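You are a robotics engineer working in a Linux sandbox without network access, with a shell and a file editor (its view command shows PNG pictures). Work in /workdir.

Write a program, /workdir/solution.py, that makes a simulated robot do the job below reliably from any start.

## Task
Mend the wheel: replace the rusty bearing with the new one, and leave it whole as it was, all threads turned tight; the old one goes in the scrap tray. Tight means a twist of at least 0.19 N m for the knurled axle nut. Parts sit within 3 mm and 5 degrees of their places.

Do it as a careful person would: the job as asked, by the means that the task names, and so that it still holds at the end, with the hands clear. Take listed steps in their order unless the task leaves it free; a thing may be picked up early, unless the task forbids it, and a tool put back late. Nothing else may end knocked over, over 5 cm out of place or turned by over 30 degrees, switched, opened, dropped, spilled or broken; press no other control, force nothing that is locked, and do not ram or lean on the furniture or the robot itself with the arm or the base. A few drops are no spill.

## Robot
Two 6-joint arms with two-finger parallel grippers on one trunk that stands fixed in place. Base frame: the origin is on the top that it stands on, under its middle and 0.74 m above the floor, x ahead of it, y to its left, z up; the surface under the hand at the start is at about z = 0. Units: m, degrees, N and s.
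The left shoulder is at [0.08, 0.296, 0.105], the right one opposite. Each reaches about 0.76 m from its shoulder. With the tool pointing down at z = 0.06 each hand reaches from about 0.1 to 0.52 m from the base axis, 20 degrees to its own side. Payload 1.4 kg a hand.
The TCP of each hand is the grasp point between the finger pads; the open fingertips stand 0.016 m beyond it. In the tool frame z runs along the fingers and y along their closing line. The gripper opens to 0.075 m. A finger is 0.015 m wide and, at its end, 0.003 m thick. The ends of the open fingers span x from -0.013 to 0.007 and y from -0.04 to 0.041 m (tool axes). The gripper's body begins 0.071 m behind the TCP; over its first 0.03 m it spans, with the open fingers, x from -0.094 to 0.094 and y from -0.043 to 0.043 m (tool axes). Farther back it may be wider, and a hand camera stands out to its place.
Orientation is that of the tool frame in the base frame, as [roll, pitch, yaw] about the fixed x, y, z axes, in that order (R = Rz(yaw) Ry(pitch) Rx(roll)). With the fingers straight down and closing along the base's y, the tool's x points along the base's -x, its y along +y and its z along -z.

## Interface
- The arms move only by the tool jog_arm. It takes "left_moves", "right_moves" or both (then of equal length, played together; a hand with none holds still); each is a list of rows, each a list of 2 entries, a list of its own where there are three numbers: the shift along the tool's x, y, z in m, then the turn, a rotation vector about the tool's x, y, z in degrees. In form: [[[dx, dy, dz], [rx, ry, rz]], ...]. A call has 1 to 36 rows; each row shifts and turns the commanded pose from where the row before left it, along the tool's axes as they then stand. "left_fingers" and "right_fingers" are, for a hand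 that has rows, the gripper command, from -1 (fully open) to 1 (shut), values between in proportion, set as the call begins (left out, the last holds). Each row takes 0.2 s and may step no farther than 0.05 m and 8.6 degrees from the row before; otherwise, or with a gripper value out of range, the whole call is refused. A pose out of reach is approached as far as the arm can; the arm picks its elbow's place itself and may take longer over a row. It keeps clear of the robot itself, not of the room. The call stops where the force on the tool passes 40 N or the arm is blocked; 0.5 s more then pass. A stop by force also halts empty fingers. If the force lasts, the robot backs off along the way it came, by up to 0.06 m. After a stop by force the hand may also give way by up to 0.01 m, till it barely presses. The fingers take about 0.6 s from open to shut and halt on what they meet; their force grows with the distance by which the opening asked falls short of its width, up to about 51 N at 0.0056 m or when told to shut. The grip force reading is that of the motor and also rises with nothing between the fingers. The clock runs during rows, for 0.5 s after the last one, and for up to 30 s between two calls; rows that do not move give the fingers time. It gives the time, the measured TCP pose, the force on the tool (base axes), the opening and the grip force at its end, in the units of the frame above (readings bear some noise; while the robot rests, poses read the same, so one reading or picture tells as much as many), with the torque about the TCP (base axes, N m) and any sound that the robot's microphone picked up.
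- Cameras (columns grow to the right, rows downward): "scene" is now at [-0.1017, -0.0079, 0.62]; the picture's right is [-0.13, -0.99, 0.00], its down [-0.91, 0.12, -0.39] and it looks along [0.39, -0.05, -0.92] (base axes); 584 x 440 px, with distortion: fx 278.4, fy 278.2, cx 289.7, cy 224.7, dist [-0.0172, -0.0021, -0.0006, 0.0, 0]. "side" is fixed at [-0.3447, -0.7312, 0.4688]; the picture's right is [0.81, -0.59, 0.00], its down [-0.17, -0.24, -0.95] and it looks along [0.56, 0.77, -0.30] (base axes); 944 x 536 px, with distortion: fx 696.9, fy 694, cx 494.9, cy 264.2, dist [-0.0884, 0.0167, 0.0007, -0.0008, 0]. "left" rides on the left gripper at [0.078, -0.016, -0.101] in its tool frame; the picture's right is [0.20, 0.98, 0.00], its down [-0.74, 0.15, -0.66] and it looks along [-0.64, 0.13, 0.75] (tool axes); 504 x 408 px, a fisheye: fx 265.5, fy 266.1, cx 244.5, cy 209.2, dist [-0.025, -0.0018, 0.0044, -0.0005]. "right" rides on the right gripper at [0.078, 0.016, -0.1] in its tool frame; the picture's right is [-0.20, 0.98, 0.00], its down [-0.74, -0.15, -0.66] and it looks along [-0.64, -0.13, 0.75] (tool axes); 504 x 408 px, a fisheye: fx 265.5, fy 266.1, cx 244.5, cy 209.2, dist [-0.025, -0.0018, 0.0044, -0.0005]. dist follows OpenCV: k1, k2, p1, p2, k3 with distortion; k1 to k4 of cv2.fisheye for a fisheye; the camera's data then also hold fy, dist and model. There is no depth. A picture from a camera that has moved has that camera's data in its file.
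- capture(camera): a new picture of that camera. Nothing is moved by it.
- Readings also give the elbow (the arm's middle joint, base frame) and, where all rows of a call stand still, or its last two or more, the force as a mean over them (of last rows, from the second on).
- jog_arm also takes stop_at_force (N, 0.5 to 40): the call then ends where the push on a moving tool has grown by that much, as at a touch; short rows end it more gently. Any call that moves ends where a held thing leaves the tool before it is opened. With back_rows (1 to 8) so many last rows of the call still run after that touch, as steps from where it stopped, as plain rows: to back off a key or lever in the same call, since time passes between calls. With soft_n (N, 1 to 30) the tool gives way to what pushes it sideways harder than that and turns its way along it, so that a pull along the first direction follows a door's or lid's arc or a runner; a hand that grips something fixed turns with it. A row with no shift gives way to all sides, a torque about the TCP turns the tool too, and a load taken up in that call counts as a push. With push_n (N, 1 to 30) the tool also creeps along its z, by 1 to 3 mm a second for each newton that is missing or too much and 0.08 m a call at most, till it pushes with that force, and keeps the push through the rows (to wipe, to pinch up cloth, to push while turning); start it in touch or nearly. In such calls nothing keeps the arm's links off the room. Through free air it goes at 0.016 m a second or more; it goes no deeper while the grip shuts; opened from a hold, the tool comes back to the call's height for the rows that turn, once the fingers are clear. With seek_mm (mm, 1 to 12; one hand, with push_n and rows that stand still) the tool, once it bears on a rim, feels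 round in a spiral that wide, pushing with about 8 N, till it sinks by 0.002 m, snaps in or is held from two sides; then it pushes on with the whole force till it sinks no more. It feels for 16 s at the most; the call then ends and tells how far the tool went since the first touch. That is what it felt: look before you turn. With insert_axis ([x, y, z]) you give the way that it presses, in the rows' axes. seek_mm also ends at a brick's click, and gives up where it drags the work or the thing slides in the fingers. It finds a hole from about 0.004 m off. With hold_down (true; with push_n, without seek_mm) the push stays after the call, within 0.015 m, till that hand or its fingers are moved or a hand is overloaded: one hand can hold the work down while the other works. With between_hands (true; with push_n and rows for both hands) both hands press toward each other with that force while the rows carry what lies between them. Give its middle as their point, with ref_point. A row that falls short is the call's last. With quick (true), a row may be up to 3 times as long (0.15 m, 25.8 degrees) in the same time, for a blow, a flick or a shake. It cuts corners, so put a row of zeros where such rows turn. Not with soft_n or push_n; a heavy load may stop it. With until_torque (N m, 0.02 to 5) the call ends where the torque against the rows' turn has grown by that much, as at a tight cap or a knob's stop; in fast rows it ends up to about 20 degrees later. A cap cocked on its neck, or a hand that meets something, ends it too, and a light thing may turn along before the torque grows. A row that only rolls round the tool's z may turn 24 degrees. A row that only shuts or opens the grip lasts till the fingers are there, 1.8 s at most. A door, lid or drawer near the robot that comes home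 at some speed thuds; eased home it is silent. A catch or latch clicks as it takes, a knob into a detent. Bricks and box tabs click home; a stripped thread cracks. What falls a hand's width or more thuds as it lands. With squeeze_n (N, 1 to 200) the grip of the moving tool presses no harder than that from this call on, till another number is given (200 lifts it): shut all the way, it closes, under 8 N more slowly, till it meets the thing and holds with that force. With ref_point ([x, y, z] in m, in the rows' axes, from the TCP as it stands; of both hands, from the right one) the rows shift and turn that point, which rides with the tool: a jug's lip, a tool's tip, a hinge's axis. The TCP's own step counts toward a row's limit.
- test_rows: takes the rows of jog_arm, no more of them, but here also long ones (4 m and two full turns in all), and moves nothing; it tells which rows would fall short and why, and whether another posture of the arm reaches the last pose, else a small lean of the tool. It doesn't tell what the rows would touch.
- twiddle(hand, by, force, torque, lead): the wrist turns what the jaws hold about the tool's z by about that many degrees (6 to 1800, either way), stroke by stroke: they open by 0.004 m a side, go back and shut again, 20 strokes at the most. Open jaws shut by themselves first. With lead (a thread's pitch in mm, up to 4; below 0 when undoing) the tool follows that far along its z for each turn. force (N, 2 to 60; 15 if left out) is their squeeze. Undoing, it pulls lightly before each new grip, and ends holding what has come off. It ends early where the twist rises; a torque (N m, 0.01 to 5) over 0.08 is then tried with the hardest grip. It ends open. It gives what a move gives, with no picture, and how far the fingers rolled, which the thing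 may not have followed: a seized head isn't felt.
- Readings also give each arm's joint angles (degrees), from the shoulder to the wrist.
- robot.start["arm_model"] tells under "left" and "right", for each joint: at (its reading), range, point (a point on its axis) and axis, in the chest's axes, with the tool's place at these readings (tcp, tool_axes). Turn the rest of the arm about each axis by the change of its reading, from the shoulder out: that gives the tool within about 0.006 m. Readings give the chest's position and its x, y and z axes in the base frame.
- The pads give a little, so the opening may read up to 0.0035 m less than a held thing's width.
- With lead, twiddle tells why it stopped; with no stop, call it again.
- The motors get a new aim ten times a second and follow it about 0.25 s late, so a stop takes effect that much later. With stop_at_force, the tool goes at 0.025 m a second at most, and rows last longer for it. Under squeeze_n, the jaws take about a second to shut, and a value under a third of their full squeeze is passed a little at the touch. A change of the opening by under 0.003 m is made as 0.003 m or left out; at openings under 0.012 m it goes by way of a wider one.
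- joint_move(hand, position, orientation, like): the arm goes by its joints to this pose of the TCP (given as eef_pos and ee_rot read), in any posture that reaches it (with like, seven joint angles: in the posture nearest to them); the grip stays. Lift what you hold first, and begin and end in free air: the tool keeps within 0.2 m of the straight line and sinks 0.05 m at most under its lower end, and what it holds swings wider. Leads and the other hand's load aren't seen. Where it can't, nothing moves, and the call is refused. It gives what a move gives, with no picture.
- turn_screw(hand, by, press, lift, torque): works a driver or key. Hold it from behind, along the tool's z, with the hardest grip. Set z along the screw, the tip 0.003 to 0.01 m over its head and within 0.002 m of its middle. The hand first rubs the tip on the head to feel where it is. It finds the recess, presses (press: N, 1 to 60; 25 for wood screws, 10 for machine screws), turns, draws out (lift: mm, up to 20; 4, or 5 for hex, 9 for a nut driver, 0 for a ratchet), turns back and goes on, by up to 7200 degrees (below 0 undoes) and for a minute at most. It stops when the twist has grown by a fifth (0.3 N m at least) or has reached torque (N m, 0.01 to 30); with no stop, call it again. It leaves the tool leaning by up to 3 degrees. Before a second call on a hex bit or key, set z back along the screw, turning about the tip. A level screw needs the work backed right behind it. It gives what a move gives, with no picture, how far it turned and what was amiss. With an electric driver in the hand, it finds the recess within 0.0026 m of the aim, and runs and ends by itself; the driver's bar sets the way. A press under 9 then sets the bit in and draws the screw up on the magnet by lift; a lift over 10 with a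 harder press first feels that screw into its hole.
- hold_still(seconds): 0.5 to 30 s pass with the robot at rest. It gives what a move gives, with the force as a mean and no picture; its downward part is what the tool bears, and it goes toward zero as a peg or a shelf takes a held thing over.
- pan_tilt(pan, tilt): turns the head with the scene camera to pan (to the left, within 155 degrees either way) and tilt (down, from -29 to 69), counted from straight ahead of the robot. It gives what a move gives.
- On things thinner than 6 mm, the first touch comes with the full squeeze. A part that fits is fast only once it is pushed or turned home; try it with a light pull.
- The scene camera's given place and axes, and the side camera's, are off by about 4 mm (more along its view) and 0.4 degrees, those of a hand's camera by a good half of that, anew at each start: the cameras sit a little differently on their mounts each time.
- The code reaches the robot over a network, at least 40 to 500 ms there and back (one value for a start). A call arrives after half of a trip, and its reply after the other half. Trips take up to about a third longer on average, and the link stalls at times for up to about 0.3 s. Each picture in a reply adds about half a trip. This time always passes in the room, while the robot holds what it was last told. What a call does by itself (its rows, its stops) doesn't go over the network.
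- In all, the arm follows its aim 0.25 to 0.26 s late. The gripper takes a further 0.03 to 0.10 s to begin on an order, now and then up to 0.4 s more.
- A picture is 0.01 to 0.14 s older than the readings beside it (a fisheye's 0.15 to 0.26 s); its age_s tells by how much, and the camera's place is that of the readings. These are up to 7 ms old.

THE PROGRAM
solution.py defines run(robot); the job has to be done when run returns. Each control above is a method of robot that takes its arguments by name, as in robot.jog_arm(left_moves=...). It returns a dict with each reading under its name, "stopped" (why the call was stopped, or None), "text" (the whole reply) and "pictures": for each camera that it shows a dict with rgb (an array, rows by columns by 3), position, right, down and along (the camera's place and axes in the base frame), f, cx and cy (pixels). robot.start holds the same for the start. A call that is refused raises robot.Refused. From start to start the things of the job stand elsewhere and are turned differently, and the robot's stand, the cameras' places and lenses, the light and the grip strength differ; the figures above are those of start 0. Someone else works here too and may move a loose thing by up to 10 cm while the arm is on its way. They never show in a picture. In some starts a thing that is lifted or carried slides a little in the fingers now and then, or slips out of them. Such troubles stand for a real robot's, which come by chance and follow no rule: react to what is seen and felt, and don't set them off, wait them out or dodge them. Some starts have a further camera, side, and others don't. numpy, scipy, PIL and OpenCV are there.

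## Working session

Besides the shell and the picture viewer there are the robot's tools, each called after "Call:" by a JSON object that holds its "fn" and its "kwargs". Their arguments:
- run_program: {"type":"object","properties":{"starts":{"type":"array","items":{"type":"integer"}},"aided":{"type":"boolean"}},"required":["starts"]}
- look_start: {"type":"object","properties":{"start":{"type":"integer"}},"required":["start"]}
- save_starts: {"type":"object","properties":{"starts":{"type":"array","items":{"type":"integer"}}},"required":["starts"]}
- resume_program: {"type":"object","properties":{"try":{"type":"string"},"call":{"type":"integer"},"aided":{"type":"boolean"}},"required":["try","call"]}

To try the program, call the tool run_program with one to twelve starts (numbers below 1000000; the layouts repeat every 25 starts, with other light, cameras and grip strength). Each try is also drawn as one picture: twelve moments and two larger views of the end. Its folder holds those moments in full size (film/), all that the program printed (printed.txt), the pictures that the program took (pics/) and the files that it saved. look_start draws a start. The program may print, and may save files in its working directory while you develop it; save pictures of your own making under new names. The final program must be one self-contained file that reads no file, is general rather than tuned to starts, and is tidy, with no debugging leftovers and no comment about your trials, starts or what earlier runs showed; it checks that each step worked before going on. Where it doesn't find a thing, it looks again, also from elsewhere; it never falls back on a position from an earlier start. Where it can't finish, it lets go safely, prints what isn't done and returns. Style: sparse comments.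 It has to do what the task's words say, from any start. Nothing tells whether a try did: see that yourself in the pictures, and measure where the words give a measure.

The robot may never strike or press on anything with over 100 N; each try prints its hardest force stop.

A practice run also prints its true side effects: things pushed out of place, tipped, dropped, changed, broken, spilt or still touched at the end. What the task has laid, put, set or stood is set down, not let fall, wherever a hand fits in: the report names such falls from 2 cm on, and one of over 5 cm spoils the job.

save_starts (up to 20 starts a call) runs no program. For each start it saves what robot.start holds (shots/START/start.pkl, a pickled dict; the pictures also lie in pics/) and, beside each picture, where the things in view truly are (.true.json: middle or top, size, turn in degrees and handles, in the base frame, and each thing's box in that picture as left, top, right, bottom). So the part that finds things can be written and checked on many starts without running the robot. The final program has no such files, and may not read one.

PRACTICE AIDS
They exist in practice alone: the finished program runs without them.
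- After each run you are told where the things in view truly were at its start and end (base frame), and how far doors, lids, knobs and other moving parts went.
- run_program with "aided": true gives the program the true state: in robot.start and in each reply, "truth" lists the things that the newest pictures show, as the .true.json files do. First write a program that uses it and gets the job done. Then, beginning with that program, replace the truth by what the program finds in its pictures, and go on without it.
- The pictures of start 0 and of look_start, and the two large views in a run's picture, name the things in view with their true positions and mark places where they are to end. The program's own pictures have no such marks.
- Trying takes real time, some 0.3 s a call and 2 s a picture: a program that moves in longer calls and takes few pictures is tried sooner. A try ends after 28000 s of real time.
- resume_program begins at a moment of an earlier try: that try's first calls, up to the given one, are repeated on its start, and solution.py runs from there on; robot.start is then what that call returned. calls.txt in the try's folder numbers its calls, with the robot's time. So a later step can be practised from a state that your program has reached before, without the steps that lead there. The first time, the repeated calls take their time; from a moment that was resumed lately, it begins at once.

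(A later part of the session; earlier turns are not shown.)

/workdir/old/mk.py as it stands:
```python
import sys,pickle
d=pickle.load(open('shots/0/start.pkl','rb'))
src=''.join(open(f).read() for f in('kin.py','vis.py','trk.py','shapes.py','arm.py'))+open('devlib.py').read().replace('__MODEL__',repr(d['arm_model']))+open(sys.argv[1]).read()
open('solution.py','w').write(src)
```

```bash
cd /workdir && ls && wc -l src/*.py && cat mk.py && cat sm.sh
```

```text
a.txt
arm.py
b.txt
devlib.py
dv.py
ed.py
exp_18.py
exp_18b.py
exp_18c.py
exp_18d.py
exp_drift.py
exp_keep.py
exp_nut.py
exp_plan.py
fing.py
fing2.py
kin.py
lst.py
m.png
m2.png
mk.py
mkexp.py
mkonly.sh
mont.py
obs.pkl
off.py
old
pics
reach.py
rp.py
runs
shapes.py
shots
sm.sh
solution.py
src
start0
t_18.py
t_all.py
t_bad.py
t_bias.py
t_dish.py
t_floor.py
t_fr.py
t_fr2.py
t_keep.py
t_keep2.py
t_keep3.py
t_keep4.py
t_lie.py
t_pics.py
t_pole.py
t_px.py
t_shape.py
t_survey.py
top.py
trk.py
vis.py
z1.py
  110 src/a_geo.py
  143 src/b_parts.py
  231 src/c_see.py
  310 src/d_arm.py
  821 src/e_job.py
  129 src/z_dev.py
 1744 total
"""mk.py final | dev [stop=N] [resume=runs/X/ckNN.pkl]"""
import sys,pickle,glob,base64
src=''.join(open(f).read() for f in sorted(glob.glob('src/[a-y]_*.py')))
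if sys.argv[1]=='final':
    src=''.join(l for l in src.splitlines(True) if '#DEV' not in l)
else:
    o=dict(a.split('=') for a in sys.argv[2:]); res=None
    if 'resume' in o:
        b=open(o['resume'],'rb').read(); res=base64.b64encode(b).decode(); print('call',pickle.loads(b)['calls'])
    src+=open('src/z_dev.py').read().replace('__MODEL__',repr(pickle.load(open('shots/0/start.pkl','rb'))['arm_model'])).replace('__RESUME__',repr(res)).replace('__STOP__',o.get('stop','None')).replace('__ONLY__',o.get('only','0')).replace('__UNDO__','['+o.get('undo','')+']')
open('solution.py','w').write(src); compile(src,'solution.py','exec'); print(len(src.splitlines()),'lines')
r=$1; shift
for s in "$@"; do echo "== $s"; grep -v "  try\|route\|  fit \|camera\|postures\|  tray\|survey\|settle\|  lie\|turned\|pull\|feed\|tighten\|approach\|set down\|gap change\|=== step [06789] \|=== step 1[03]" runs/${r}_start$s/log.txt | cut -c1-${W:-130} | head -${N:-60}; done
```

```bash
cd /workdir && cat src/e_job.py | head -520
```

```text
# The job

CLEAR, HOVER = 0.16, 0.07
TILTS, TILT_PLAY = (-35, 45), 8
THREAD_TOP = 0.128
FOUND, SURE = 0.42, 0.5
DISH_RADIUS, DISH_HEIGHT = 0.041, 0.09
TIGHT, WRIST_FRICTION, FIRM = 0.19, 0.2, 0.6
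POLE_LEAN = np.array([-0.31, 0, 0])


class Job:
    def __init__(self, robot):
        self.robot = robot
        self.left, self.right = Arm(robot, 'left'), Arm(robot, 'right')
        self.stack = [RUSTY, WHEEL, OUTER, COLLAR, NUT, CAP]
        self.place = {}
        self.fallen = {}  # the axes of parts that do not simply stand on the table or sit on the axle
        self.axle = self.tray = self.leaflet = None
        self.tilt, self.posture, self.floor = {}, {}, {}
        self.stroke = 0

    def body(self, part):
        return part.lying(self.place[part], self.fallen.get(part, UP))

    def from_axle(self, p):
        return norm((p - self.axle)[:2])

    def forget(self, part):
        if part in self.stack:
            self.stack.remove(part)
        self.place.pop(part, None)
        self.fallen.pop(part, None)

    # Keeping clear

    def clearance(self, balls, skip=()):
        """The least distance of the balls from the things around; blocks are upright, rounded boxes."""
        blocks = [(0 * UP, 0, (0, 0), 0.055, 0.075)]
        blocks += [(arm.base, 0, (0, 0), 0.052, 0.16) for arm in (self.left, self.right)]
        if self.axle is not None:
            blocks += [(self.axle, 0, (0, 0), radius, top)
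                       for shape, radius, top in ((STAND, 0.075, 0.008), (AXLE, 0.019, AXLE.height)) if shape not in skip]
        if self.tray:
            middle, yaw = self.tray
            blocks += [(middle + TRAY_HALF[i % 2] * toward(yaw + 90 * i), yaw + 90 * i, (0, TRAY_HALF[1 - i % 2]), 0.005, TRAY_RIM)
                       for i in range(4)]
        P = balls[:, :3]
        pole = np.maximum(P[:, 2:] - 0.09, 0) * POLE_LEAN
        distances = [self.off_leaflet(P) - 0.012, norm(P * LEVEL - pole, axis=1) - 0.02]
        distances += [self.body(part).distance(P) for part in self.place if part not in skip]
        for middle, yaw, half, radius, top in blocks:
            beside = norm(np.maximum(np.abs((P - middle) @ np.c_[toward(yaw), toward(yaw + 90)]) - half, 0), axis=1) - radius
            above = P[:, 2] - top
            distances.append(np.hypot(np.maximum(beside, 0), np.maximum(above, 0)) + np.minimum(np.maximum(beside, above), 0))
        return (np.min(distances, axis=0) - balls[:, 3]).min()

    def room_at(self, foot, part):
        return self.clearance(np.r_[foot, part.shape.radius][None], [part])

    def off_leaflet(self, P):
        if not self.leaflet:
            return np.ones(len(P))
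        edge, yaw = self.leaflet
        behind, along, z = (P - edge) @ toward(yaw), (P - edge) @ toward(yaw + 90), P[:, 2]
        ahead = z * np.cos(LEAFLET_SLOPE) - behind * np.sin(LEAFLET_SLOPE)
        return np.max([ahead, np.abs(along) - LEAFLET_HALF, z - LEAFLET_TOP, behind - LEAFLET_DEPTH], axis=0)

    def way(self, arm, *stops):
        """Joint positions from where the arm is through these stops, and the room at each."""
        corners = np.array([arm.q, *stops])
        far = np.r_[0, np.cumsum(np.abs(np.diff(corners, axis=0)).max(1) + 1e-6)]
        path = np.array([np.interp(far[-1] * eased(np.degrees(far[-1]), 5.5), far, joint) for joint in corners.T]).T
        return list(path), [min(self.clearance(b), (b[:, 2] - b[:, 3]).min() - 0.02) for b in map(arm.balls, (arm.q, *path))]

    def route(self, arm, goal):
        """The first way to the goal that keeps well clear of everything, else the clearest."""
        if arm.chain.slack(goal) < -2:
            raise Trouble(f'the {arm.name} arm cannot reach that far')
        a, b = arm.swung(arm.q), arm.swung(goal)
        detours = [[arm.perch(h, r) for h in headings]
                   for headings in ([(a + b) / 2], [a], [b], [a, b]) for r in (0.21, 0.17, 0.26)]
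        detours += [[arm.gate(a)], [arm.gate(b)], [arm.perch(a, 0.17), arm.gate(a)]]
        narrow = []
        for detour in [[]] + detours:
            path, room = self.way(arm, *detour, goal)
            log('route', arm.name, arm.chain.forward(goal + arm.offset)[0] * 1000, 'vias', len(detour), 'room %.0f' % (min(room) * 1000))  #DEV
            if min(room) < min(0.022, room[0], room[-1]) - 0.003:
                if min(room) > min(0.003, room[0], room[-1]) - 0.003:
                    narrow.append((min(room), path))
            elif arm.passes(path):
                return path
        for _, path in sorted(narrow, key=lambda option: -option[0]):
            if arm.passes(path):
                return path
        raise Trouble(f'the {arm.name} arm finds no clear way')

    def go(self, arm, goal, **options):
        arm.drive(self.route(arm, goal), free=0.4, **options)

    def travel(self, arm, pose, **options):
        self.go(arm, arm.solve(pose), **options)

    def rest(self, arm):
        self.go(arm, arm.perch(60 if arm is self.left else 0))

    def postures(self, arm, hold, foot, opening, lift, skip=(), yaws=range(-130, 131, 10)):
        """Orientations in which the hand can stand there and rise by lift, as (merit, room, R), the best first."""
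        found = []
        for yaw in yaws:
            R = stand(hold, foot, tool(arm.heading(foot) + yaw, tilt_of(hold)))[1]
            joints = [arm.solve(stand(hold, foot + z * UP, R)) for z in (0, lift)]
            slack = min(map(arm.chain.slack, joints))
            hands = [arm.balls(q, opening) for q in joints] if slack > 2 else None
            if hands and (hands[0] @ [0, 0, 1, -1.15]).min() > -0.003:
                room = min(self.clearance(balls, skip) for balls in hands)
                found.append((min(room, 0.025) + 0.0004 * min(slack, 12) - 0.00002 * abs(yaw), room, R))
        return sorted(found, key=lambda option: -option[0])

    def best_posture(self, arm, hold, foot, *more):
        for _, _, R in self.postures(arm, hold, foot, *more):
            return R
        raise Trouble(f'the {arm.name} hand cannot get to {foot.round(2)}')

    def grips(self, arm, part):
        """The grips on a loose part that have room, the best first; some have it nearer to one finger. The last resort
        is one fingertip on its top, which drags it into the open. Beside the stand, the fingertips stay above its plate.
        A tipped part is taken across its level diameter, else by its faces."""
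        foot, axis, usual, options = self.place[part], self.fallen.get(part, UP), self.tilt[arm.name], []
        top, rim = part.shape.height + 0.002, WIDEST / 2 + part.shape.radius - 0.0035
        height = max(min(0.0155 - foot[2], top) * (self.from_axle(foot) < 0.125), part.grip)
        ways = [(usual + more, aside, height) for more in (0, -6, 6) for aside in (0, -0.008, 0.008)]
        ways += [(tilt, 0, height) for tilt in np.linspace(*TILTS, 9)]
        ways += [(tilt, aside, top) for tilt in (-25, -15) for aside in (-rim, rim) if part not in (WHEEL, *self.fallen)]
        yaws = [yaw for yaw in range(-130, 131, 10) if not 0.2 < abs(axis @ toward(arm.heading(foot) + yaw + 90)) < 0.97]
        for tilt, aside, height in ways:
            hold = pinch(part, tilt, aside, height - part.grip)
            opening, drags = min(part.opening + 2 * abs(aside), WIDEST), abs(aside) == rim
            for merit, room, R in self.postures(arm, hold, foot, opening, HOVER, [part, STAND], yaws):
                held = part.body(foot, R.T @ axis)
                cost = 0.0005 * abs(tilt_of(held) - usual) + abs(aside) + 0.04 * abs(held.axis[1])
                worth = 4 * (room > 0.01) + (0 if drags else 2 if self.askew(arm, held) else 4)
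                if room > 0.002 and (not drags or self.room_at(dragged(hold, foot, R), part) > self.room_at(foot, part) + 0.018):
                    options.append((merit - cost, worth, hold, R, opening, room))
        return [option[1:] for option in sorted(options, key=lambda option: (-option[1], -option[0]))]

    def may_dip(self, arm, path, hold, foot, R, play=0.0):
        """Whether, at the end of that path, the robot lets the hand go down to the foot and up, with play to all sides."""
        shifts = [abs(z) * UP + play * toward(90 * i) for i, z in enumerate(np.linspace(HOVER, -HOVER, 15))]
        joints = [arm.solve(stand(hold, foot + shift, R), path[-1]) for shift in shifts]
        return min(map(arm.chain.slack, joints)) >= 0 and arm.passes(path, joints)

    def approach(self, arm, part):
        """The best grip that the arm can get to, with some play if that can be had, and the way there."""
        foot, best = self.place[part], (0, None)
        log('  approach', foot * 1000, np.degrees(arm.offset))  #DEV
        for worth, hold, R, opening, room in self.grips(arm, part):
            if best[0] >= worth + 5:
                break
            goal = arm.solve(stand(hold, foot + HOVER * UP, R))
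            path, passing = self.way(arm, goal)
            if min(passing) < 0.012:
                folded = self.way(arm, arm.perch(arm.swung(goal), 0.17), goal)
                path, passing = max((path, passing), folded, key=lambda way: min(way[1]))
            worth += min(passing) > 0.012
            grade = 0  #DEV
            for play, points in ((0.004, 4), (0, 1)):
                if min(passing) > 0.002 and worth + points > best[0] and self.may_dip(arm, path, hold, foot, R, play):
                    best = worth + points, (hold, R, opening, room, path)
                    grade = worth + points  #DEV
                    DEV['choice'] = 'tilt %.0f yaw %.0f aside %.0f room %.0f' % (tilt_of(hold), (np.degrees(np.arctan2(-R[0, 1], R[1, 1])) - arm.heading(foot) + 180) % 360 - 180, hold.foot[1] * 1000, room * 1000), 'passing %.0f grade %d' % (min(passing) * 1000, grade)  #DEV
            log('  try tilt %.0f yaw %.0f aside %.0f room %.0f' % (tilt_of(hold), (np.degrees(np.arctan2(-R[0, 1], R[1, 1])) - arm.heading(foot) + 180) % 360 - 180, hold.foot[1] * 1000, room * 1000), 'passing %.0f grade %d' % (min(passing) * 1000, grade), DEV.pop('rows', '') if not grade else '')  #DEV
        if best[1] is None:
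            raise Beyond(f'the {arm.name} hand cannot get to the {part.name}')
        log('  chose', *DEV['choice'])  #DEV
        return best[1]

    def askew(self, arm, hold):
        return abs(tilt_of(hold) - self.tilt[arm.name]) > TILT_PLAY + 4 or abs(hold.axis[1]) > 0.5

    # Finding things

    def overview(self, pan=0):
        self.robot.pan_tilt(pan=pan, tilt=66)
        pic = self.robot.capture(camera='scene')['pictures']['scene']
        table = Plan(View(pic), 0.2 * toward(pan), 0.25, 0.01)
        return View(pic, balance(np.median(table.rgb[table.seen > 0], axis=0), WOOD))

    def survey(self):
        for pan in (0, -30, 30):
            view = self.overview(pan)
            score, foot = Plan(view, 0.25 * toward(pan) + 0.09 * UP, 0.45, 0.002).rounds(WHEEL.shape, 1)[0]
            if score > 0.45 and self.axle is None:
                self.axle = foot
            self.see_tray(view, 0.25 * toward(pan), 0.55)
            if self.axle is not None and self.tray:
                break
        else:
            raise Trouble('the wheel and the scrap tray were not both found')
        self.place = {part: self.axle + part.seat * UP for part in self.stack}
        self.map_table(self.right, view)
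        behind = Plan(view, np.array([self.axle[0] + 0.52, self.axle[1], 0]), 0.5, 0.005)
        score, middle, yaw = behind.oblong(STEEL, (0.015, LEAFLET_HALF), (0.03, 0, 0.03), range(-44, 45, 2))
        if score > 0.45:
            self.leaflet = middle - 0.015 * toward(yaw), yaw
        for foot in self.candidates(view, SPARE, self.axle, 0.5)[:1]:
            self.place[SPARE] = foot
        log('survey', self.axle * 1000, self.tray, self.leaflet, self.place.get(SPARE))  #DEV

    def map_table(self, arm, view):
        """Notes how far the table beside the arm is bare around each point."""
        plan = Plan(view, arm.base + 0.15 * toward(60), 0.35, 0.004)
        colour = tint(cv2.blur(plan.rgb, (3, 3)))
        wood = np.median(colour[(plan.seen > 0) & (np.abs(colour - WOOD) < 0.2).all(-1)], axis=0)
        taken = cv2.morphologyEx(np.uint8((np.abs(colour - wood) > 0.075).any(-1) * plan.seen), cv2.MORPH_OPEN, np.ones((5, 5)))
        self.floor[arm.name] = plan.points, cv2.distanceTransform(1 - taken, cv2.DIST_L2, 5) * plan.step * plan.seen

    def see_tray(self, view, near, half):
        plan = Plan(view, near * LEVEL + 0.034 * UP, half, 0.004)
        score, middle, yaw = plan.oblong(GOLD, TRAY_HALF, (0.02,) * 3, range(0, 180, 6))
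        log('  tray %.2f' % score, middle * 1000, yaw)  #DEV
        if score > 0.4:
            self.tray = middle, yaw
        return score > 0.4

    def in_tray(self, foot):
        middle, yaw = self.tray
        return (np.abs((foot - middle) @ np.c_[toward(yaw), toward(yaw + 90)]) < TRAY_HALF - 0.005).all()

    def candidates(self, view, part, near, half, level=0.0):
        """Places that look like the part and are not taken by something else."""
        plan = Plan(view, near * LEVEL + (level + 0.85 * part.shape.height) * UP, half, 0.002)
        others = [foot * LEVEL for other, foot in self.place.items() if other is not part] + [self.axle]
        return [foot + level * UP for score, foot in plan.rounds(part.shape, 5)
                if score > 0.12 and norm(foot - others, axis=1).min() > 0.025 and self.off_leaflet(foot[None])[0] > 0]

    def assembly(self, without=None):
        shapes = [(part.shape, self.place[part][2]) for part in self.stack if part is not without]
        return Body([(AXLE, 0.0)] + shapes, self.axle)

    def surroundings(self, arm):
        return [Body([(STAND, 0.0)], self.axle)] + ([arm.held] if arm.part else [])

    def sight_axle(self, arm, wide=False):
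        """Corrects the arm by what is on the axle."""
        view, seen = arm.look(), self.assembly()
        if wide:
            seen.foot = Plan(view, self.axle + 0.09 * UP, 0.16, 0.002).rounds(WHEEL.shape, 1)[0][1]
        quality = track(view, seen, self.surroundings(arm), reaches=(24, 12, 6, 3, 2, 2)[0 if wide else 1:], lean=6)
        log_fit('axle', quality, seen, self.assembly())  #DEV
        if quality > FOUND:
            arm.learn(seen, self.assembly())
        return quality > FOUND

    def sight_on_axle(self, arm, part, heights):
        """Looks for the part at about these heights on the axle; notes where it is."""
        view, below = arm.look(), self.assembly(without=part)
        for z in (z for z in heights if z >= part.seat):
            seen, base = part.body(self.axle + z * UP), self.assembly(without=part)
            if WHEEL in self.stack and part is not WHEEL and track(view, base, [seen]) > FOUND:
                log_fit('base', 1, base, below)  #DEV
                seen = part.body(base.at(z), base.axis)
            else:
                base = below
            quality = track(view, seen, [base, *self.surroundings(arm)], loose=0.004, lean=2)
            foot = frame(base.axis).T @ (seen.centre - base.foot) - seen.middle * UP
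            log('  on axle', part.name, 'q=%.2f' % quality, foot * 1000, 'seat', part.seat * 1000, 'lean %.1f' % seen.lean)  #DEV
            if quality > FOUND and norm(foot[:2]) < 0.007:
                if abs(foot[2] - part.seat) < (0.0025 if base is not below else 0.004):
                    foot = part.seat * UP
                self.place[part] = self.axle + max(foot[2], part.seat) * UP
                if part not in self.stack:
                    self.stack.append(part)
                return True
        return False

    def sight_loose(self, arm, part, near):
        """Looks for the part on the table; notes where it is, and corrects the arm's height and lean by it."""
        if part in self.fallen:
            return self.sight_fallen(arm, part)
        view = arm.look()
        for foot in sorted(self.candidates(view, part, near, 0.22)[:3], key=lambda foot: norm(foot - near) > 0.03):
            level = TRAY_FLOOR * self.in_tray(foot)
            seen = part.body(foot + level * UP)
            quality = track(view, seen, lean=3)
            log_fit(part.name, quality, seen, part.body(near))  #DEV
            if quality > FOUND and abs(seen.foot[2]) < 0.025 and seen.lean < 12:
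                seen = arm.learn(seen, part.body(seen.centre * LEVEL + level * UP), play=0.1)
                self.place[part] = seen.centre * LEVEL + level * UP
                return True
        return False

    def sight_fallen(self, arm, part):
        """Beside the axle, the things on it show where the hand is; then the part need not be seen well."""
        seen = self.body(part)
        placed = self.from_axle(seen.foot) < 0.12 and WHEEL in self.stack and self.sight_axle(arm)
        quality = track(arm.look(), seen, [self.assembly()], (20, 10, 5, 3, 2, 2)[2 * placed:], 0.003 if placed else 0.01, 5, True)
        log_fit(part.name + ' fallen %d' % placed, quality, seen, self.body(part))  #DEV
        if quality > FOUND:
            self.place[part], self.fallen[part] = part.place_of(seen), seen.axis
        return placed or quality > FOUND

    def look_at(self, arm, target, side, distances):
        """A picture of the target, from that many degrees to the side; None if the hand cannot get there."""
        for distance, tilt in ((d, t) for d in distances for t in (10, 30, -15, 45)):
            R = tool(arm.heading(target) + side, tilt)
            p = target - distance * R[:, 2]
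            q = arm.solve((p, R))
            if arm.chain.slack(q) > 2 and p[1] > -0.42 and self.clearance(arm.balls(q)) > 0.025:
                try:
                    path = self.route(arm, q)
                except Trouble:
                    continue
                arm.drive(path, free=0.4)
                if self.from_axle(target) < 0.12 and WHEEL in self.stack:
                    self.sight_axle(arm)
                return arm.look()
        return None

    def lies(self, view, part, target, half):
        """The ways in which the part may lie around the target, on the table or on the wheel, the best first."""
        others, fits = [self.assembly()], []
        axes = [UP, -UP] + [leaning(lean, a) for lean in (35, 65, 95, 130) for a in range(0, 360, 40)]
        if target[2] > 0.06 and part is CAP:
            for a in range(0, 360, 15):
                axes = [leaning(lean, a) for lean in (-120, -90, -60, 60, 90, 120)] + [toward(a + 90), toward(a - 90)]
                middle = self.axle + DISH_RADIUS * toward(a) + DISH_HEIGHT * UP
                fits += tumble(view, part, middle, axes, others, reaches=(8, 4, 2, 2), loose=0.002, lean=8)
        else:
            for foot in self.candidates(view, part, target, half, 0.085 * (target[2] > 0.06))[:3]:
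                fits += tumble(view, part, foot + 0.012 * UP, axes, others, reaches=(16, 8, 4, 3, 2, 2), loose=0.02, lean=20)
        return sorted([(quality, seen) for quality, seen in fits if quality > FOUND and self.in_sight(view, part, seen.centre)],
                      key=lambda fit: -fit[0])

    def in_sight(self, view, part, p):
        """Whether the part could be seen at that point, or only something else that looks like it."""
        return -0.02 < p[2] < 0.13 and self.clearance(np.c_[np.linspace(view.eye, p, 30), np.zeros(30)], [part]) > -0.013

    def examine(self, arm, part, target):
        """Finds how the part lies near the target. One picture leaves open which way it leans, so two are compared."""
        looks = (self.look_at(arm, target, side, (0.1, 0.14, 0.2, 0.28)) for side in (-25, 25, 70, -70, 110, -110))
        views, best, found = list(islice(filter(None, looks), 2)), SURE, None
        log('  examine', target * 1000, len(views), true_place(arm, part))  #DEV
        for view, other in permutations(views, 2):
            for first, guess in self.lies(view, part, target, 0.08)[:8]:
                seen = part.body(guess.foot, guess.axis)
                second = track(other, seen, [self.assembly()], (12, 6, 3, 2, 2), 0.005, 5, True)
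                score = (first + second) / 2 - 0.5 * norm(seen.axis - guess.axis) + 0.03 * (seen.lean < 12)
                log('   lie %.2f %.2f score %.2f lean %.0f to %.0f' % (first, second, score, seen.lean, heading_of(seen.axis)), seen.at(part.shape.height / 2) * 1000, (seen.centre - guess.centre) * 1000)  #DEV
                if score > best and second > 0.33:
                    best, found = score, seen
        if found and found.lean < 12 and found.foot[2] < 0.025 and self.from_axle(found.foot) > 0.09:
            return self.sight_loose(arm, part, found.foot * LEVEL)
        if found:
            self.place[part], self.fallen[part] = part.place_of(found), found.axis
        return found is not None

    def search(self, arm, part, near):
        """Looks for a part that is not where it was thought to be: on the axle, on the wheel, then ever farther off."""
        self.forget(part)
        if self.from_axle(near) < 0.09 and part.seat >= max([0] + [other.seat for other in self.stack]):
            self.over_axle(arm)
            if self.sight_on_axle(arm, part, (part.seat, part.seat + 0.008, 0.112, THREAD_TOP)):
                return
        arm.work_at('table')
        if self.from_axle(near) < 0.15 and WHEEL in self.stack and self.examine(arm, part, self.axle + DISH_HEIGHT * UP):
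            return
        near = near * LEVEL
        spots = [arm.base + radius * toward(a) for radius in (0.22, 0.48) for a in range(-105, 106, 42)]
        for spot in sorted([near, self.axle] + spots, key=lambda spot: norm(spot - near)):
            view = self.look_at(arm, spot, 0, (0.17, 0.25, 0.35))
            log('  sweep', spot * 1000, view is not None)  #DEV
            for quality, seen in self.lies(view, part, spot, 0.25)[:1] if view else ():
                log('   glimpse %.2f' % quality, seen.centre * 1000)  #DEV
                if quality > SURE and self.examine(arm, part, seen.centre):
                    return
        raise Beyond(f'the {arm.name} hand camera does not find the {part.name}')

    def parking_spot(self, arm, hold, owner):
        """The nearest bare piece of table on the owner's side that leaves room for the part and the hands."""
        part, (points, bare) = arm.part, self.floor[owner.name]
        holds = {owner: pinch(part, self.tilt[owner.name]), arm: hold}
        best = -np.inf, None
        for heading in [*range(20, 116, 5), *range(15, -61, -5)] if owner is self.left else range(60, -16, -5):
            for radius in (0.24, 0.27, 0.3, 0.21, 0.33, 0.36):
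                foot = owner.base + radius * toward(heading)
                joints = {a: a.solve(stand(h, foot, tool(a.heading(foot), tilt_of(h)))) for a, h in holds.items()}
                if min(a.chain.slack(q) for a, q in joints.items()) < 5:
                    continue
                hands = np.vstack([a.balls(q, part.opening) for a, q in joints.items()])
                room = min(self.clearance(hands) - 0.025, self.room_at(foot, part) - 0.04)
                margin = bare.flat[norm(points - foot, axis=-1).argmin()] - part.shape.radius - 0.045
                score = min(room, 0) + 0.5 * min(margin, 0)
                if score >= 0:
                    return foot
                best = max(best, (score, foot), key=lambda option: option[0])
        if best[1] is None:
            raise Trouble(f'there is no room to set the {part.name} down')
        return best[1]

    # Taking and putting

    def at_axle(self, arm, hold, z, turn=0.0):
        return stand(hold, self.axle + z * UP, rotv(np.radians(turn) * UP) @ self.posture[arm.name])

    def over_axle(self, arm, **options):
        arm.work_at('axle')
        tips = max([AXLE.height] + [self.place[part][2] + part.shape.height for part in self.stack]) + 0.02
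        hold, z = (arm.hold, CLEAR) if arm.part else (pinch(COLLAR, self.tilt[arm.name]), tips)
        self.travel(arm, self.at_axle(arm, hold, z), **options)

    def close_on(self, arm, part):
        """Shuts the fingers on the part; a wrong width shows that they missed it."""
        arm.fingers(0)
        log('  grip', part.name, 'gap %.1f' % (arm.gap * 1000), arm.reply[arm.name + '_grasp_force'], true_place(arm, part))  #DEV
        if arm.gap < 0.008 or (abs(arm.gap - part.width) > 0.004 and part not in self.fallen):
            arm.fingers(part.opening)
            return False
        hold = self.body(part).within(*arm.pose)
        axis = unit(hold.axis * [1, 0, 1])
        arm.part, arm.width, arm.unsure = part, arm.gap, part in self.fallen
        arm.hold = part.body(hold.at(part.grip) * [1, 0, 1] - part.grip * axis, axis)
        return True

    def check_hold(self, arm):
        """Looks whether the part has shifted in the fingers."""
        seen = arm.held
        quality = track(arm.look(), seen, reaches=(12, 6, 3, 2, 2), loose=0.004, lean=4)
        log_fit('hold', quality, seen.within(*arm.pose), arm.hold)  #DEV
        if quality > FOUND:
            sure = 1 / (1 + np.degrees(np.sqrt(seen.spread[3, 3] + seen.spread[4, 4])) ** 2 / 4)
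            seen = seen.within(*arm.pose)
            turned = np.degrees(norm(seen.axis - arm.hold.axis))
            axis = unit((arm.hold.axis + (1 if turned > 6 else sure) * (seen.axis - arm.hold.axis)) * [1, 0, 1])
            arm.hold = arm.part.body(seen.centre - seen.middle * axis, axis)

    def take_off(self, arm, part):
        hold = pinch(part, self.tilt[arm.name])
        self.over_axle(arm, opening=WIDEST)
        if not self.sight_axle(arm) or not self.sight_on_axle(arm, part, (self.place[part][2], THREAD_TOP, 0.112)):
            return self.search(arm, part, self.axle)
        z = self.place[part][2]
        arm.move(self.at_axle(arm, hold, z + 0.022), step=0.012, free=0.4)
        self.sight_axle(arm)
        for higher in (0, 0.003, -0.003):
            arm.settle(self.at_axle(arm, hold, z + higher), 0.003, step=0.006, opening=part.opening)
            if self.close_on(arm, part):
                break
        else:
            raise Trouble(f'the fingers missed the {part.name}')
        if part is NUT:
            self.unscrew(arm)
        arm.load = part.weight
        self.forget(part)
        arm.move(self.at_axle(arm, arm.hold, CLEAR), step=0.008)
        if arm.held.foot[2] < AXLE.height + 0.003:
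            raise Trouble(f'the {part.name} is stuck on the axle')

    def pick_up(self, arm, part):
        arm.work_at('table')
        was = self.place[part]
        self.go(arm, arm.gate(arm.heading(was)), opening=WIDEST)
        hold, R, opening, room, path = self.approach(arm, part)
        arm.drive(path, free=0.4)
        if not self.sight_loose(arm, part, was):
            return self.search(arm, part, was)
        moved, was = norm(self.place[part] - was), self.place[part]
        if moved > np.clip(room - 0.01, 0.008, 0.025) or (moved > 0.002 and not self.may_dip(arm, [arm.q], hold, was, R)):
            return
        arm.move(stand(hold, was + 0.028 * UP, R), free=0.4)
        if not self.sight_loose(arm, part, was) or norm(self.place[part] - was) > 0.012:
            return arm.move(stand(hold, was + HOVER * UP, R))
        arm.settle(stand(hold, self.place[part], R), 0.003, step=0.007, opening=opening)
        if abs(hold.foot[1]) > part.shape.radius:
            arm.fingers(0.015)
            self.place[part] = dragged(hold, self.place[part], R)
            log('  dragged', true_place(arm, part), arm.reply[arm.name + '_contact_force'])  #DEV
        elif self.close_on(arm, part):
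            arm.load = part.weight
            self.forget(part)
        arm.move(stand(hold, was + HOVER * UP, R), step=0.008)
        if part in self.fallen:
            self.search(arm, part, was)

    def take(self, arm, part, regrip):
        """A fallen part, and with regrip one that sits askew in the fingers, is set down and taken anew."""
        for _ in range(10):
            (self.take_off if part in self.stack else self.pick_up)(arm, part)
            if arm.part:
                self.check_hold(arm)
                if not (regrip and (arm.unsure or self.askew(arm, arm.hold))):
                    return
                self.park(arm, part)
        raise Trouble(f'the {part.name} could not be picked up')

    def set_down(self, arm, hold, foot, R, opening):
        arm.move(stand(hold, foot + 0.014 * UP, R), step=0.012, free=0.4)
        for depth in (0.004, 0.009, 0.014, 0.019, 0.024):
            pose = stand(hold, foot - depth * UP, R)
            arm.move(pose, step=0.004)
            if arm.pose[0][2] - pose[0][2] > 0.004:
                break
        log('  set down', arm.held.foot * 1000, 'depth', depth, true_place(arm, arm.part))  #DEV
        self.place[arm.part] = arm.held.centre * LEVEL + foot[2] * UP
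        arm.let_go(opening)
        arm.rise(0.11)

    def park(self, arm, part, owner=None):
        """Sets the part down as upright as the hand can; one that is upside down first comes to stand on edge."""
        arm.work_at('table')
        hold = propped(part, arm.hold, np.clip(tilt_of(arm.hold), *TILTS))
        foot = self.parking_spot(arm, hold, owner or arm)
        R = tool(arm.heading(foot), tilt_of(hold))
        self.travel(arm, stand(hold, foot + 0.06 * UP, R))
        self.check_hold(arm)
        hold = propped(part, arm.hold, np.clip(tilt_of(arm.hold), *TILTS))
        upright = hold.axis @ arm.hold.axis > 0.9 and not arm.unsure
        self.set_down(arm, hold, foot, R, min(part.opening - part.width + arm.width, WIDEST))
        if not (self.sight_loose(arm, part, self.place[part]) if upright else self.examine(arm, part, foot)):
            self.search(arm, part, foot)
```

```bash
cd /workdir && sed -n 520,821p src/e_job.py
```

```text
            self.search(arm, part, foot)

    def scrap(self, arm, part):
        """The hand comes down steeply between the tray's walls, so the bearing touches down on its edge."""
        arm.work_at('table')
        hold, opening = propped(part, arm.hold, -8), part.width + 0.014
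        for _ in range(4):
            foot = self.tray[0] + TRAY_FLOOR * UP
            R = self.best_posture(arm, hold, foot, opening, 0.1)
            self.travel(arm, stand(hold, foot + 0.1 * UP, R))
            if not self.see_tray(arm.look(), foot, 0.25):
                self.rest(arm)
                self.see_tray(self.overview(-20), foot, 0.5)
            elif norm((self.tray[0] - foot)[:2]) < 0.025:
                break
        else:
            raise Trouble('the scrap tray was not found')
        foot = self.tray[0] + TRAY_FLOOR * UP
        self.set_down(arm, hold, foot, R, opening)
        self.see_tray(arm.look(), foot, 0.25)
        if not self.sight_loose(arm, part, foot):
            self.search(arm, part, foot)

    def stir(self, arm, z, radius):
        """Moves the held part round in a small circle while it bears down."""
        p, R = self.at_axle(arm, arm.hold, z)
        ways = [toward(a) * min(1, a / 90, (540 - a) / 90) for a in range(30, 541, 30)]
        arm.follow([(p + radius * way, rotv(0.02 * np.cross(UP, way)) @ R) for way in ways])

    def feed(self, arm, end, short=0.0):
        """Lowers the held part along the axle, feeling round where it catches; it may stay that far short of the end."""
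        z = arm.held.foot[2]
        while z > end:
            z = max(end, z - (0.011 if z > 0.1 or z < end + 0.02 else 0.02))
            arm.move(self.at_axle(arm, arm.hold, z), step=0.005)
            log('  feed %.0f' % (z * 1000), (arm.held.foot - self.axle) * 1000, true_place(arm, arm.part))  #DEV
            for radius in (0.002, 0.004, 0.006):
                if arm.held.foot[2] > z + 0.0045:
                    self.stir(arm, max(z, arm.held.foot[2] - 0.006), radius)
                    arm.move(self.at_axle(arm, arm.hold, z), step=0.005)
                    log('  stirred', radius, (arm.held.foot - self.axle) * 1000, true_place(arm, arm.part))  #DEV
            if arm.held.foot[2] > max(z + 0.0045, end + short):
                raise Trouble(f'the {arm.part.name} catches on the axle')

    def put_on(self, arm, part):
        self.over_axle(arm)
        self.check_hold(arm)
        arm.move(self.at_axle(arm, arm.hold, AXLE.height + 0.011), step=0.005, free=0.4)
        if WHEEL in self.stack:
            self.sight_axle(arm)
        arm.settle(self.at_axle(arm, arm.hold, AXLE.height + 0.005), 0.0015, step=0.004, free=0.4)
        arm.heard = ''
        if part is NUT:
            self.screw_on(arm)
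        elif part is CAP:
            self.feed(arm, part.seat + 0.001)
            self.press_home(arm)
        else:
            self.feed(arm, part.seat, short=0.008)
            self.stir(arm, part.seat - 0.004, 0.002)
        arm.let_go(part.opening)
        self.stack.append(part)
        self.place[part] = self.axle + part.seat * UP
        hold = pinch(part, self.tilt[arm.name])
        if part is NUT:
            self.swing(arm, hold, 0, part.seat)
        arm.move(self.at_axle(arm, hold, part.seat + 0.03), step=0.01, opening=WIDEST)
        found = self.sight_on_axle(arm, part, (part.seat, part.seat + 0.008))
        arm.move(self.at_axle(arm, pinch(COLLAR, self.tilt[arm.name]), 0.17), step=0.012)
        if not found:
            self.search(arm, part, self.axle)

    def press_home(self, arm):
        for force in (12, 18, 24, 30):
            if 'snap' in arm.heard or 'click' in arm.heard:
                return
            arm.move(self.at_axle(arm, arm.hold, CAP.seat), push=force)
            log('  press', force, arm.heard, true_place(arm, CAP))  #DEV
        arm.move(self.at_axle(arm, arm.hold, CAP.seat))
        if self.lifts(arm, 0.005):
            raise Trouble('the cap does not snap on')

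    # The nut

    def turn_of(self, arm):
        return np.degrees(logr(arm.pose[1] @ self.posture[arm.name].T)[2])

    def swing(self, arm, hold, turn, z, pitch=0.0, **options):
        """Turns the hand about the axle to the angle turn, along a thread that starts at the height z."""
        start = self.turn_of(arm)
        turns = (turn - start) * eased(abs(turn - start), 15 if options.get('quick') else 7.5)
        return arm.follow([self.at_axle(arm, hold, z + pitch * a / 360, start + a) for a in turns], **options)

    def lifts(self, arm, height=0.008):
        """Whether the held part follows a light pull."""
        p, R = arm.pose
        arm.move((p + height * UP, R), step=0.004)
        log('  pull %.1f' % ((arm.pose[0][2] - p[2]) * 1000), 'twist %.2f' % arm.twist, true_place(arm, arm.part))  #DEV
        return arm.pose[0][2] - p[2] > 0.0025

    def regrip(self, arm, turn):
        hold = pinch(NUT, self.tilt[arm.name])
        arm.let_go(0.062)
        self.swing(arm, hold, turn, self.place[NUT][2], quick=True, free=0.25)
        if not self.close_on(arm, NUT):
            raise Trouble('the fingers missed the nut')

    def turn_nut(self, arm, turn, **options):
        start = self.turn_of(arm)
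        finished = self.swing(arm, arm.hold, turn, self.place[NUT][2], PITCH, **options)
        z = self.place[NUT][2] + PITCH * (self.turn_of(arm) - start) / 360
        self.place[NUT] = self.axle + np.clip(z, NUT.seat, THREAD_TOP) * UP
        log('  turned %.0f' % (self.turn_of(arm) - start), 'twist %.2f' % arm.twist, (arm.held.foot - self.axle) * 1000)  #DEV
        return finished

    def unscrew(self, arm):
        for _ in range(int(10 * 180 / self.stroke)):
            if self.lifts(arm):
                return self.swing(arm, arm.hold, 0, THREAD_TOP + 0.008)
            self.regrip(arm, -self.stroke)
            self.turn_nut(arm, self.stroke)
        arm.let_go(NUT.opening)
        raise Trouble('the nut does not come off')

    def screw_on(self, arm):
        hover, bearing_down = THREAD_TOP + 0.007, THREAD_TOP - 0.004
        self.feed(arm, hover)
        for attempt in range(4):
            self.swing(arm, arm.hold, self.stroke, hover)
            arm.move(self.at_axle(arm, arm.hold, bearing_down, self.stroke), step=0.004)
            log('  on thread', (arm.held.foot - self.axle) * 1000, true_place(arm, NUT))  #DEV
            self.swing(arm, arm.hold, -self.stroke, bearing_down - 0.002 * attempt, PITCH, until_torque=0.25)
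            if not self.lifts(arm):
                break
            self.swing(arm, arm.hold, 0, hover)
            self.check_hold(arm)
            self.sight_axle(arm)
        else:
            raise Trouble('the nut does not take the thread')
        self.stack.append(NUT)
        self.place[NUT] = self.axle + (THREAD_TOP - PITCH / 2) * UP
        enough = FIRM
        for _ in range(int(10 * 180 / self.stroke)):
            self.regrip(arm, self.stroke)
            if not self.turn_nut(arm, -self.stroke, until_torque=0.25) or arm.twist > 0.28:
                if self.tighten(arm) > enough:
                    return self.stack.remove(NUT)
                enough = max(enough - 0.06, TIGHT + WRIST_FRICTION)
        arm.let_go(NUT.opening)
        raise Trouble('the nut does not get tight')

    def tighten(self, arm):
        """Turns on by small steps until the nut stands firm; returns the greatest twist felt."""
        self.regrip(arm, 15)
        turn, most = self.turn_of(arm), 0.0
        for _ in range(22):
            turn = min(turn, self.turn_of(arm)) - 1.6
            arm.move(self.at_axle(arm, arm.hold, self.place[NUT][2], turn))
            log('  tighten %.1f twist %.2f' % (self.turn_of(arm), arm.twist), true_place(arm, NUT) if arm.twist > 0.5 else '')  #DEV
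            most = max(most, arm.twist)
            if most > FIRM:
                break
        return most

    # The steps

    def prepare(self):
        views = {}
        for arm in (self.left, self.right):
            views[arm] = [arm.hand_view(self.robot.start['pictures'][arm.name])] if arm.gap > 0.074 else []
            arm.anchor()
            p, R = arm.pose
            arm.move((p + 0.04 * unit(arm.base - p * LEVEL) + 0.02 * UP, R), opening=WIDEST)
            self.go(arm, arm.perch(0))
            views[arm].append(arm.glance())
        self.rest(self.left)
        self.survey()
        self.choose_postures()
        for arm in (self.right, self.left):
            self.travel(arm, self.highest(arm, 0.195))
            arm.check_camera(views[arm] + [arm.glance()])
            seen = self.sight_axle(arm, wide=True)
            self.travel(arm, self.highest(arm, 0.175))
            if not self.sight_axle(arm, wide=not seen):
                raise Trouble(f'the {arm.name} hand camera does not see the wheel')
            self.rest(arm)
        self.map_table(self.left, self.left.look())
        self.choose_postures()

    def highest(self, arm, z):
        hold = pinch(COLLAR, self.tilt[arm.name])
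        poses = [self.at_axle(arm, hold, z - 0.004 * i) for i in range(6)]
        return next((pose for pose in poses if arm.slack(pose) > 2), poses[-1])

    def choose_postures(self):
        """The left hand leans out just enough to lift the wheel off. The right one leans so that the axle
        passes between its body and its camera when it reaches down to the lower bearing."""
        arm, heading = self.left, self.left.heading(self.axle)
        tilts = [t for t in range(13, 37, 2) if arm.slack(stand(pinch(WHEEL, t), self.axle + CLEAR * UP, tool(heading, t))) > 4]
        if not tilts:
            raise Trouble('the wheel is out of reach')
        self.tilt = {'left': tilts[0], 'right': -25}
        self.posture['left'] = tool(heading, tilts[0])
        hold = pinch(NUT, tilts[0])
        self.stroke = next((a for a in range(95, 30, -5)
                            if arm.slack(*(self.at_axle(arm, hold, THREAD_TOP + 0.01, s * (a + 8)) for s in (-1, 1))) > 3), 30)
        self.posture['right'] = self.best_posture(self.right, pinch(RUSTY, -25), self.place[RUSTY], WIDEST, 0.145,
                                                  [AXLE, STAND, *self.stack], range(-130, -99, 5))
        log('postures', self.tilt, self.stroke)  #DEV

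    def done(self, part, put):
        """A part that has fallen beside the wheel may stay there until the wheel is out of the way."""
        place = self.place.get(part)
        if put == self.park and WHEEL in self.stack and part not in self.stack:
            return place is None or place[2] < 0.05
        if place is None or (part in self.stack) != (put == self.put_on):
            return False
        if put == self.put_on:
            return place[2] <= part.seat
        if put == self.scrap:
            return self.in_tray(place)
        return self.from_axle(place) > 0.2 and part not in self.fallen

    def shift(self, owner, part, put):
        """Takes the part from wherever it is and puts it, again and again until that is seen to have worked.
        What is beyond the owner's hand, the other hand brings over."""
        arm, near = owner, (self.axle + owner.base) / 2
        must_feel = put == self.put_on and part in (NUT, CAP)
        for _ in range(10):
            try:
                arm.anchor()
                if not arm.part:
                    if part not in self.place:
                        self.search(arm, part, near)
                    if self.done(part, put) and not must_feel and arm is owner:
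                        return
                    near = self.place[part]
                    self.take(arm, part, put == self.put_on and arm is owner)
                if arm is not owner:
                    self.park(arm, part, owner)
                    self.rest(arm)
                    arm = owner
                    continue
                put(arm, part)
                if self.done(part, put):
                    return
            except (Trouble, self.robot.Refused) as trouble:
                print(f'{part.name}: {trouble}')
                if isinstance(trouble, Slipped):
                    near = arm.held.foot
                    arm.let_go(WIDEST)
                    self.forget(part)
                self.back_off(arm)
                if isinstance(trouble, Beyond):
                    self.rest(arm)
                    if put == self.park and self.done(part, put):
                        return
                    arm = self.left if arm is self.right else self.right
        raise Trouble(f'the {part.name} could not be put in its place')

    def back_off(self, arm):
        if arm.part in self.stack:
            arm.let_go(arm.part.opening)
        for retreat in (lambda: arm.rise(0.21 if arm.part is WHEEL else 0.19, step=0.008), lambda: self.rest(arm)):
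            try:
                return retreat()
            except (Trouble, self.robot.Refused) as trouble:
                print(trouble)

    def steps(self):
        left, right, parts = self.left, self.right, [CAP, NUT, COLLAR, OUTER, WHEEL]
        steps = [('finding the parts', self.prepare)]
        steps += [(f'taking off the {part.name}', self.shift, left, part, self.park) for part in parts]
        steps += [(f'laying the {part.name} ready', self.shift, left, part, self.park) for part in parts[:-1]]
        steps += [('making room', self.rest, left),
                  ('scrapping the rusty bearing', self.shift, right, RUSTY, self.scrap),
                  ('fitting the new bearing', self.shift, right, SPARE, self.put_on),
                  ('making room', self.rest, right)]
        steps += [(f'fitting the {part.name}', self.shift, left, part, self.put_on) for part in parts[::-1]]
        return steps + [('clearing the hands', self.rest, left)]

    def give_up(self):
        for arm in (self.left, self.right):
            try:
                if arm.part:
                    (self.scrap if arm.part is RUSTY else self.park)(arm, arm.part)
                self.rest(arm)
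            except (Trouble, self.robot.Refused) as trouble:
                print(trouble)


def run(robot):
    job = Job(robot)
    steps = job.steps()
    for i, (name, action, *arguments) in enumerate(steps):
        if skip_step(job, i, name): continue  #DEV
        try:
            action(*arguments)
        except (Trouble, robot.Refused) as trouble:
            print(f'Stopped: {trouble}. Not done: {", ".join(step[0] for step in steps[i:])}.')
            return job.give_up()
    print('The wheel is mended.')
```

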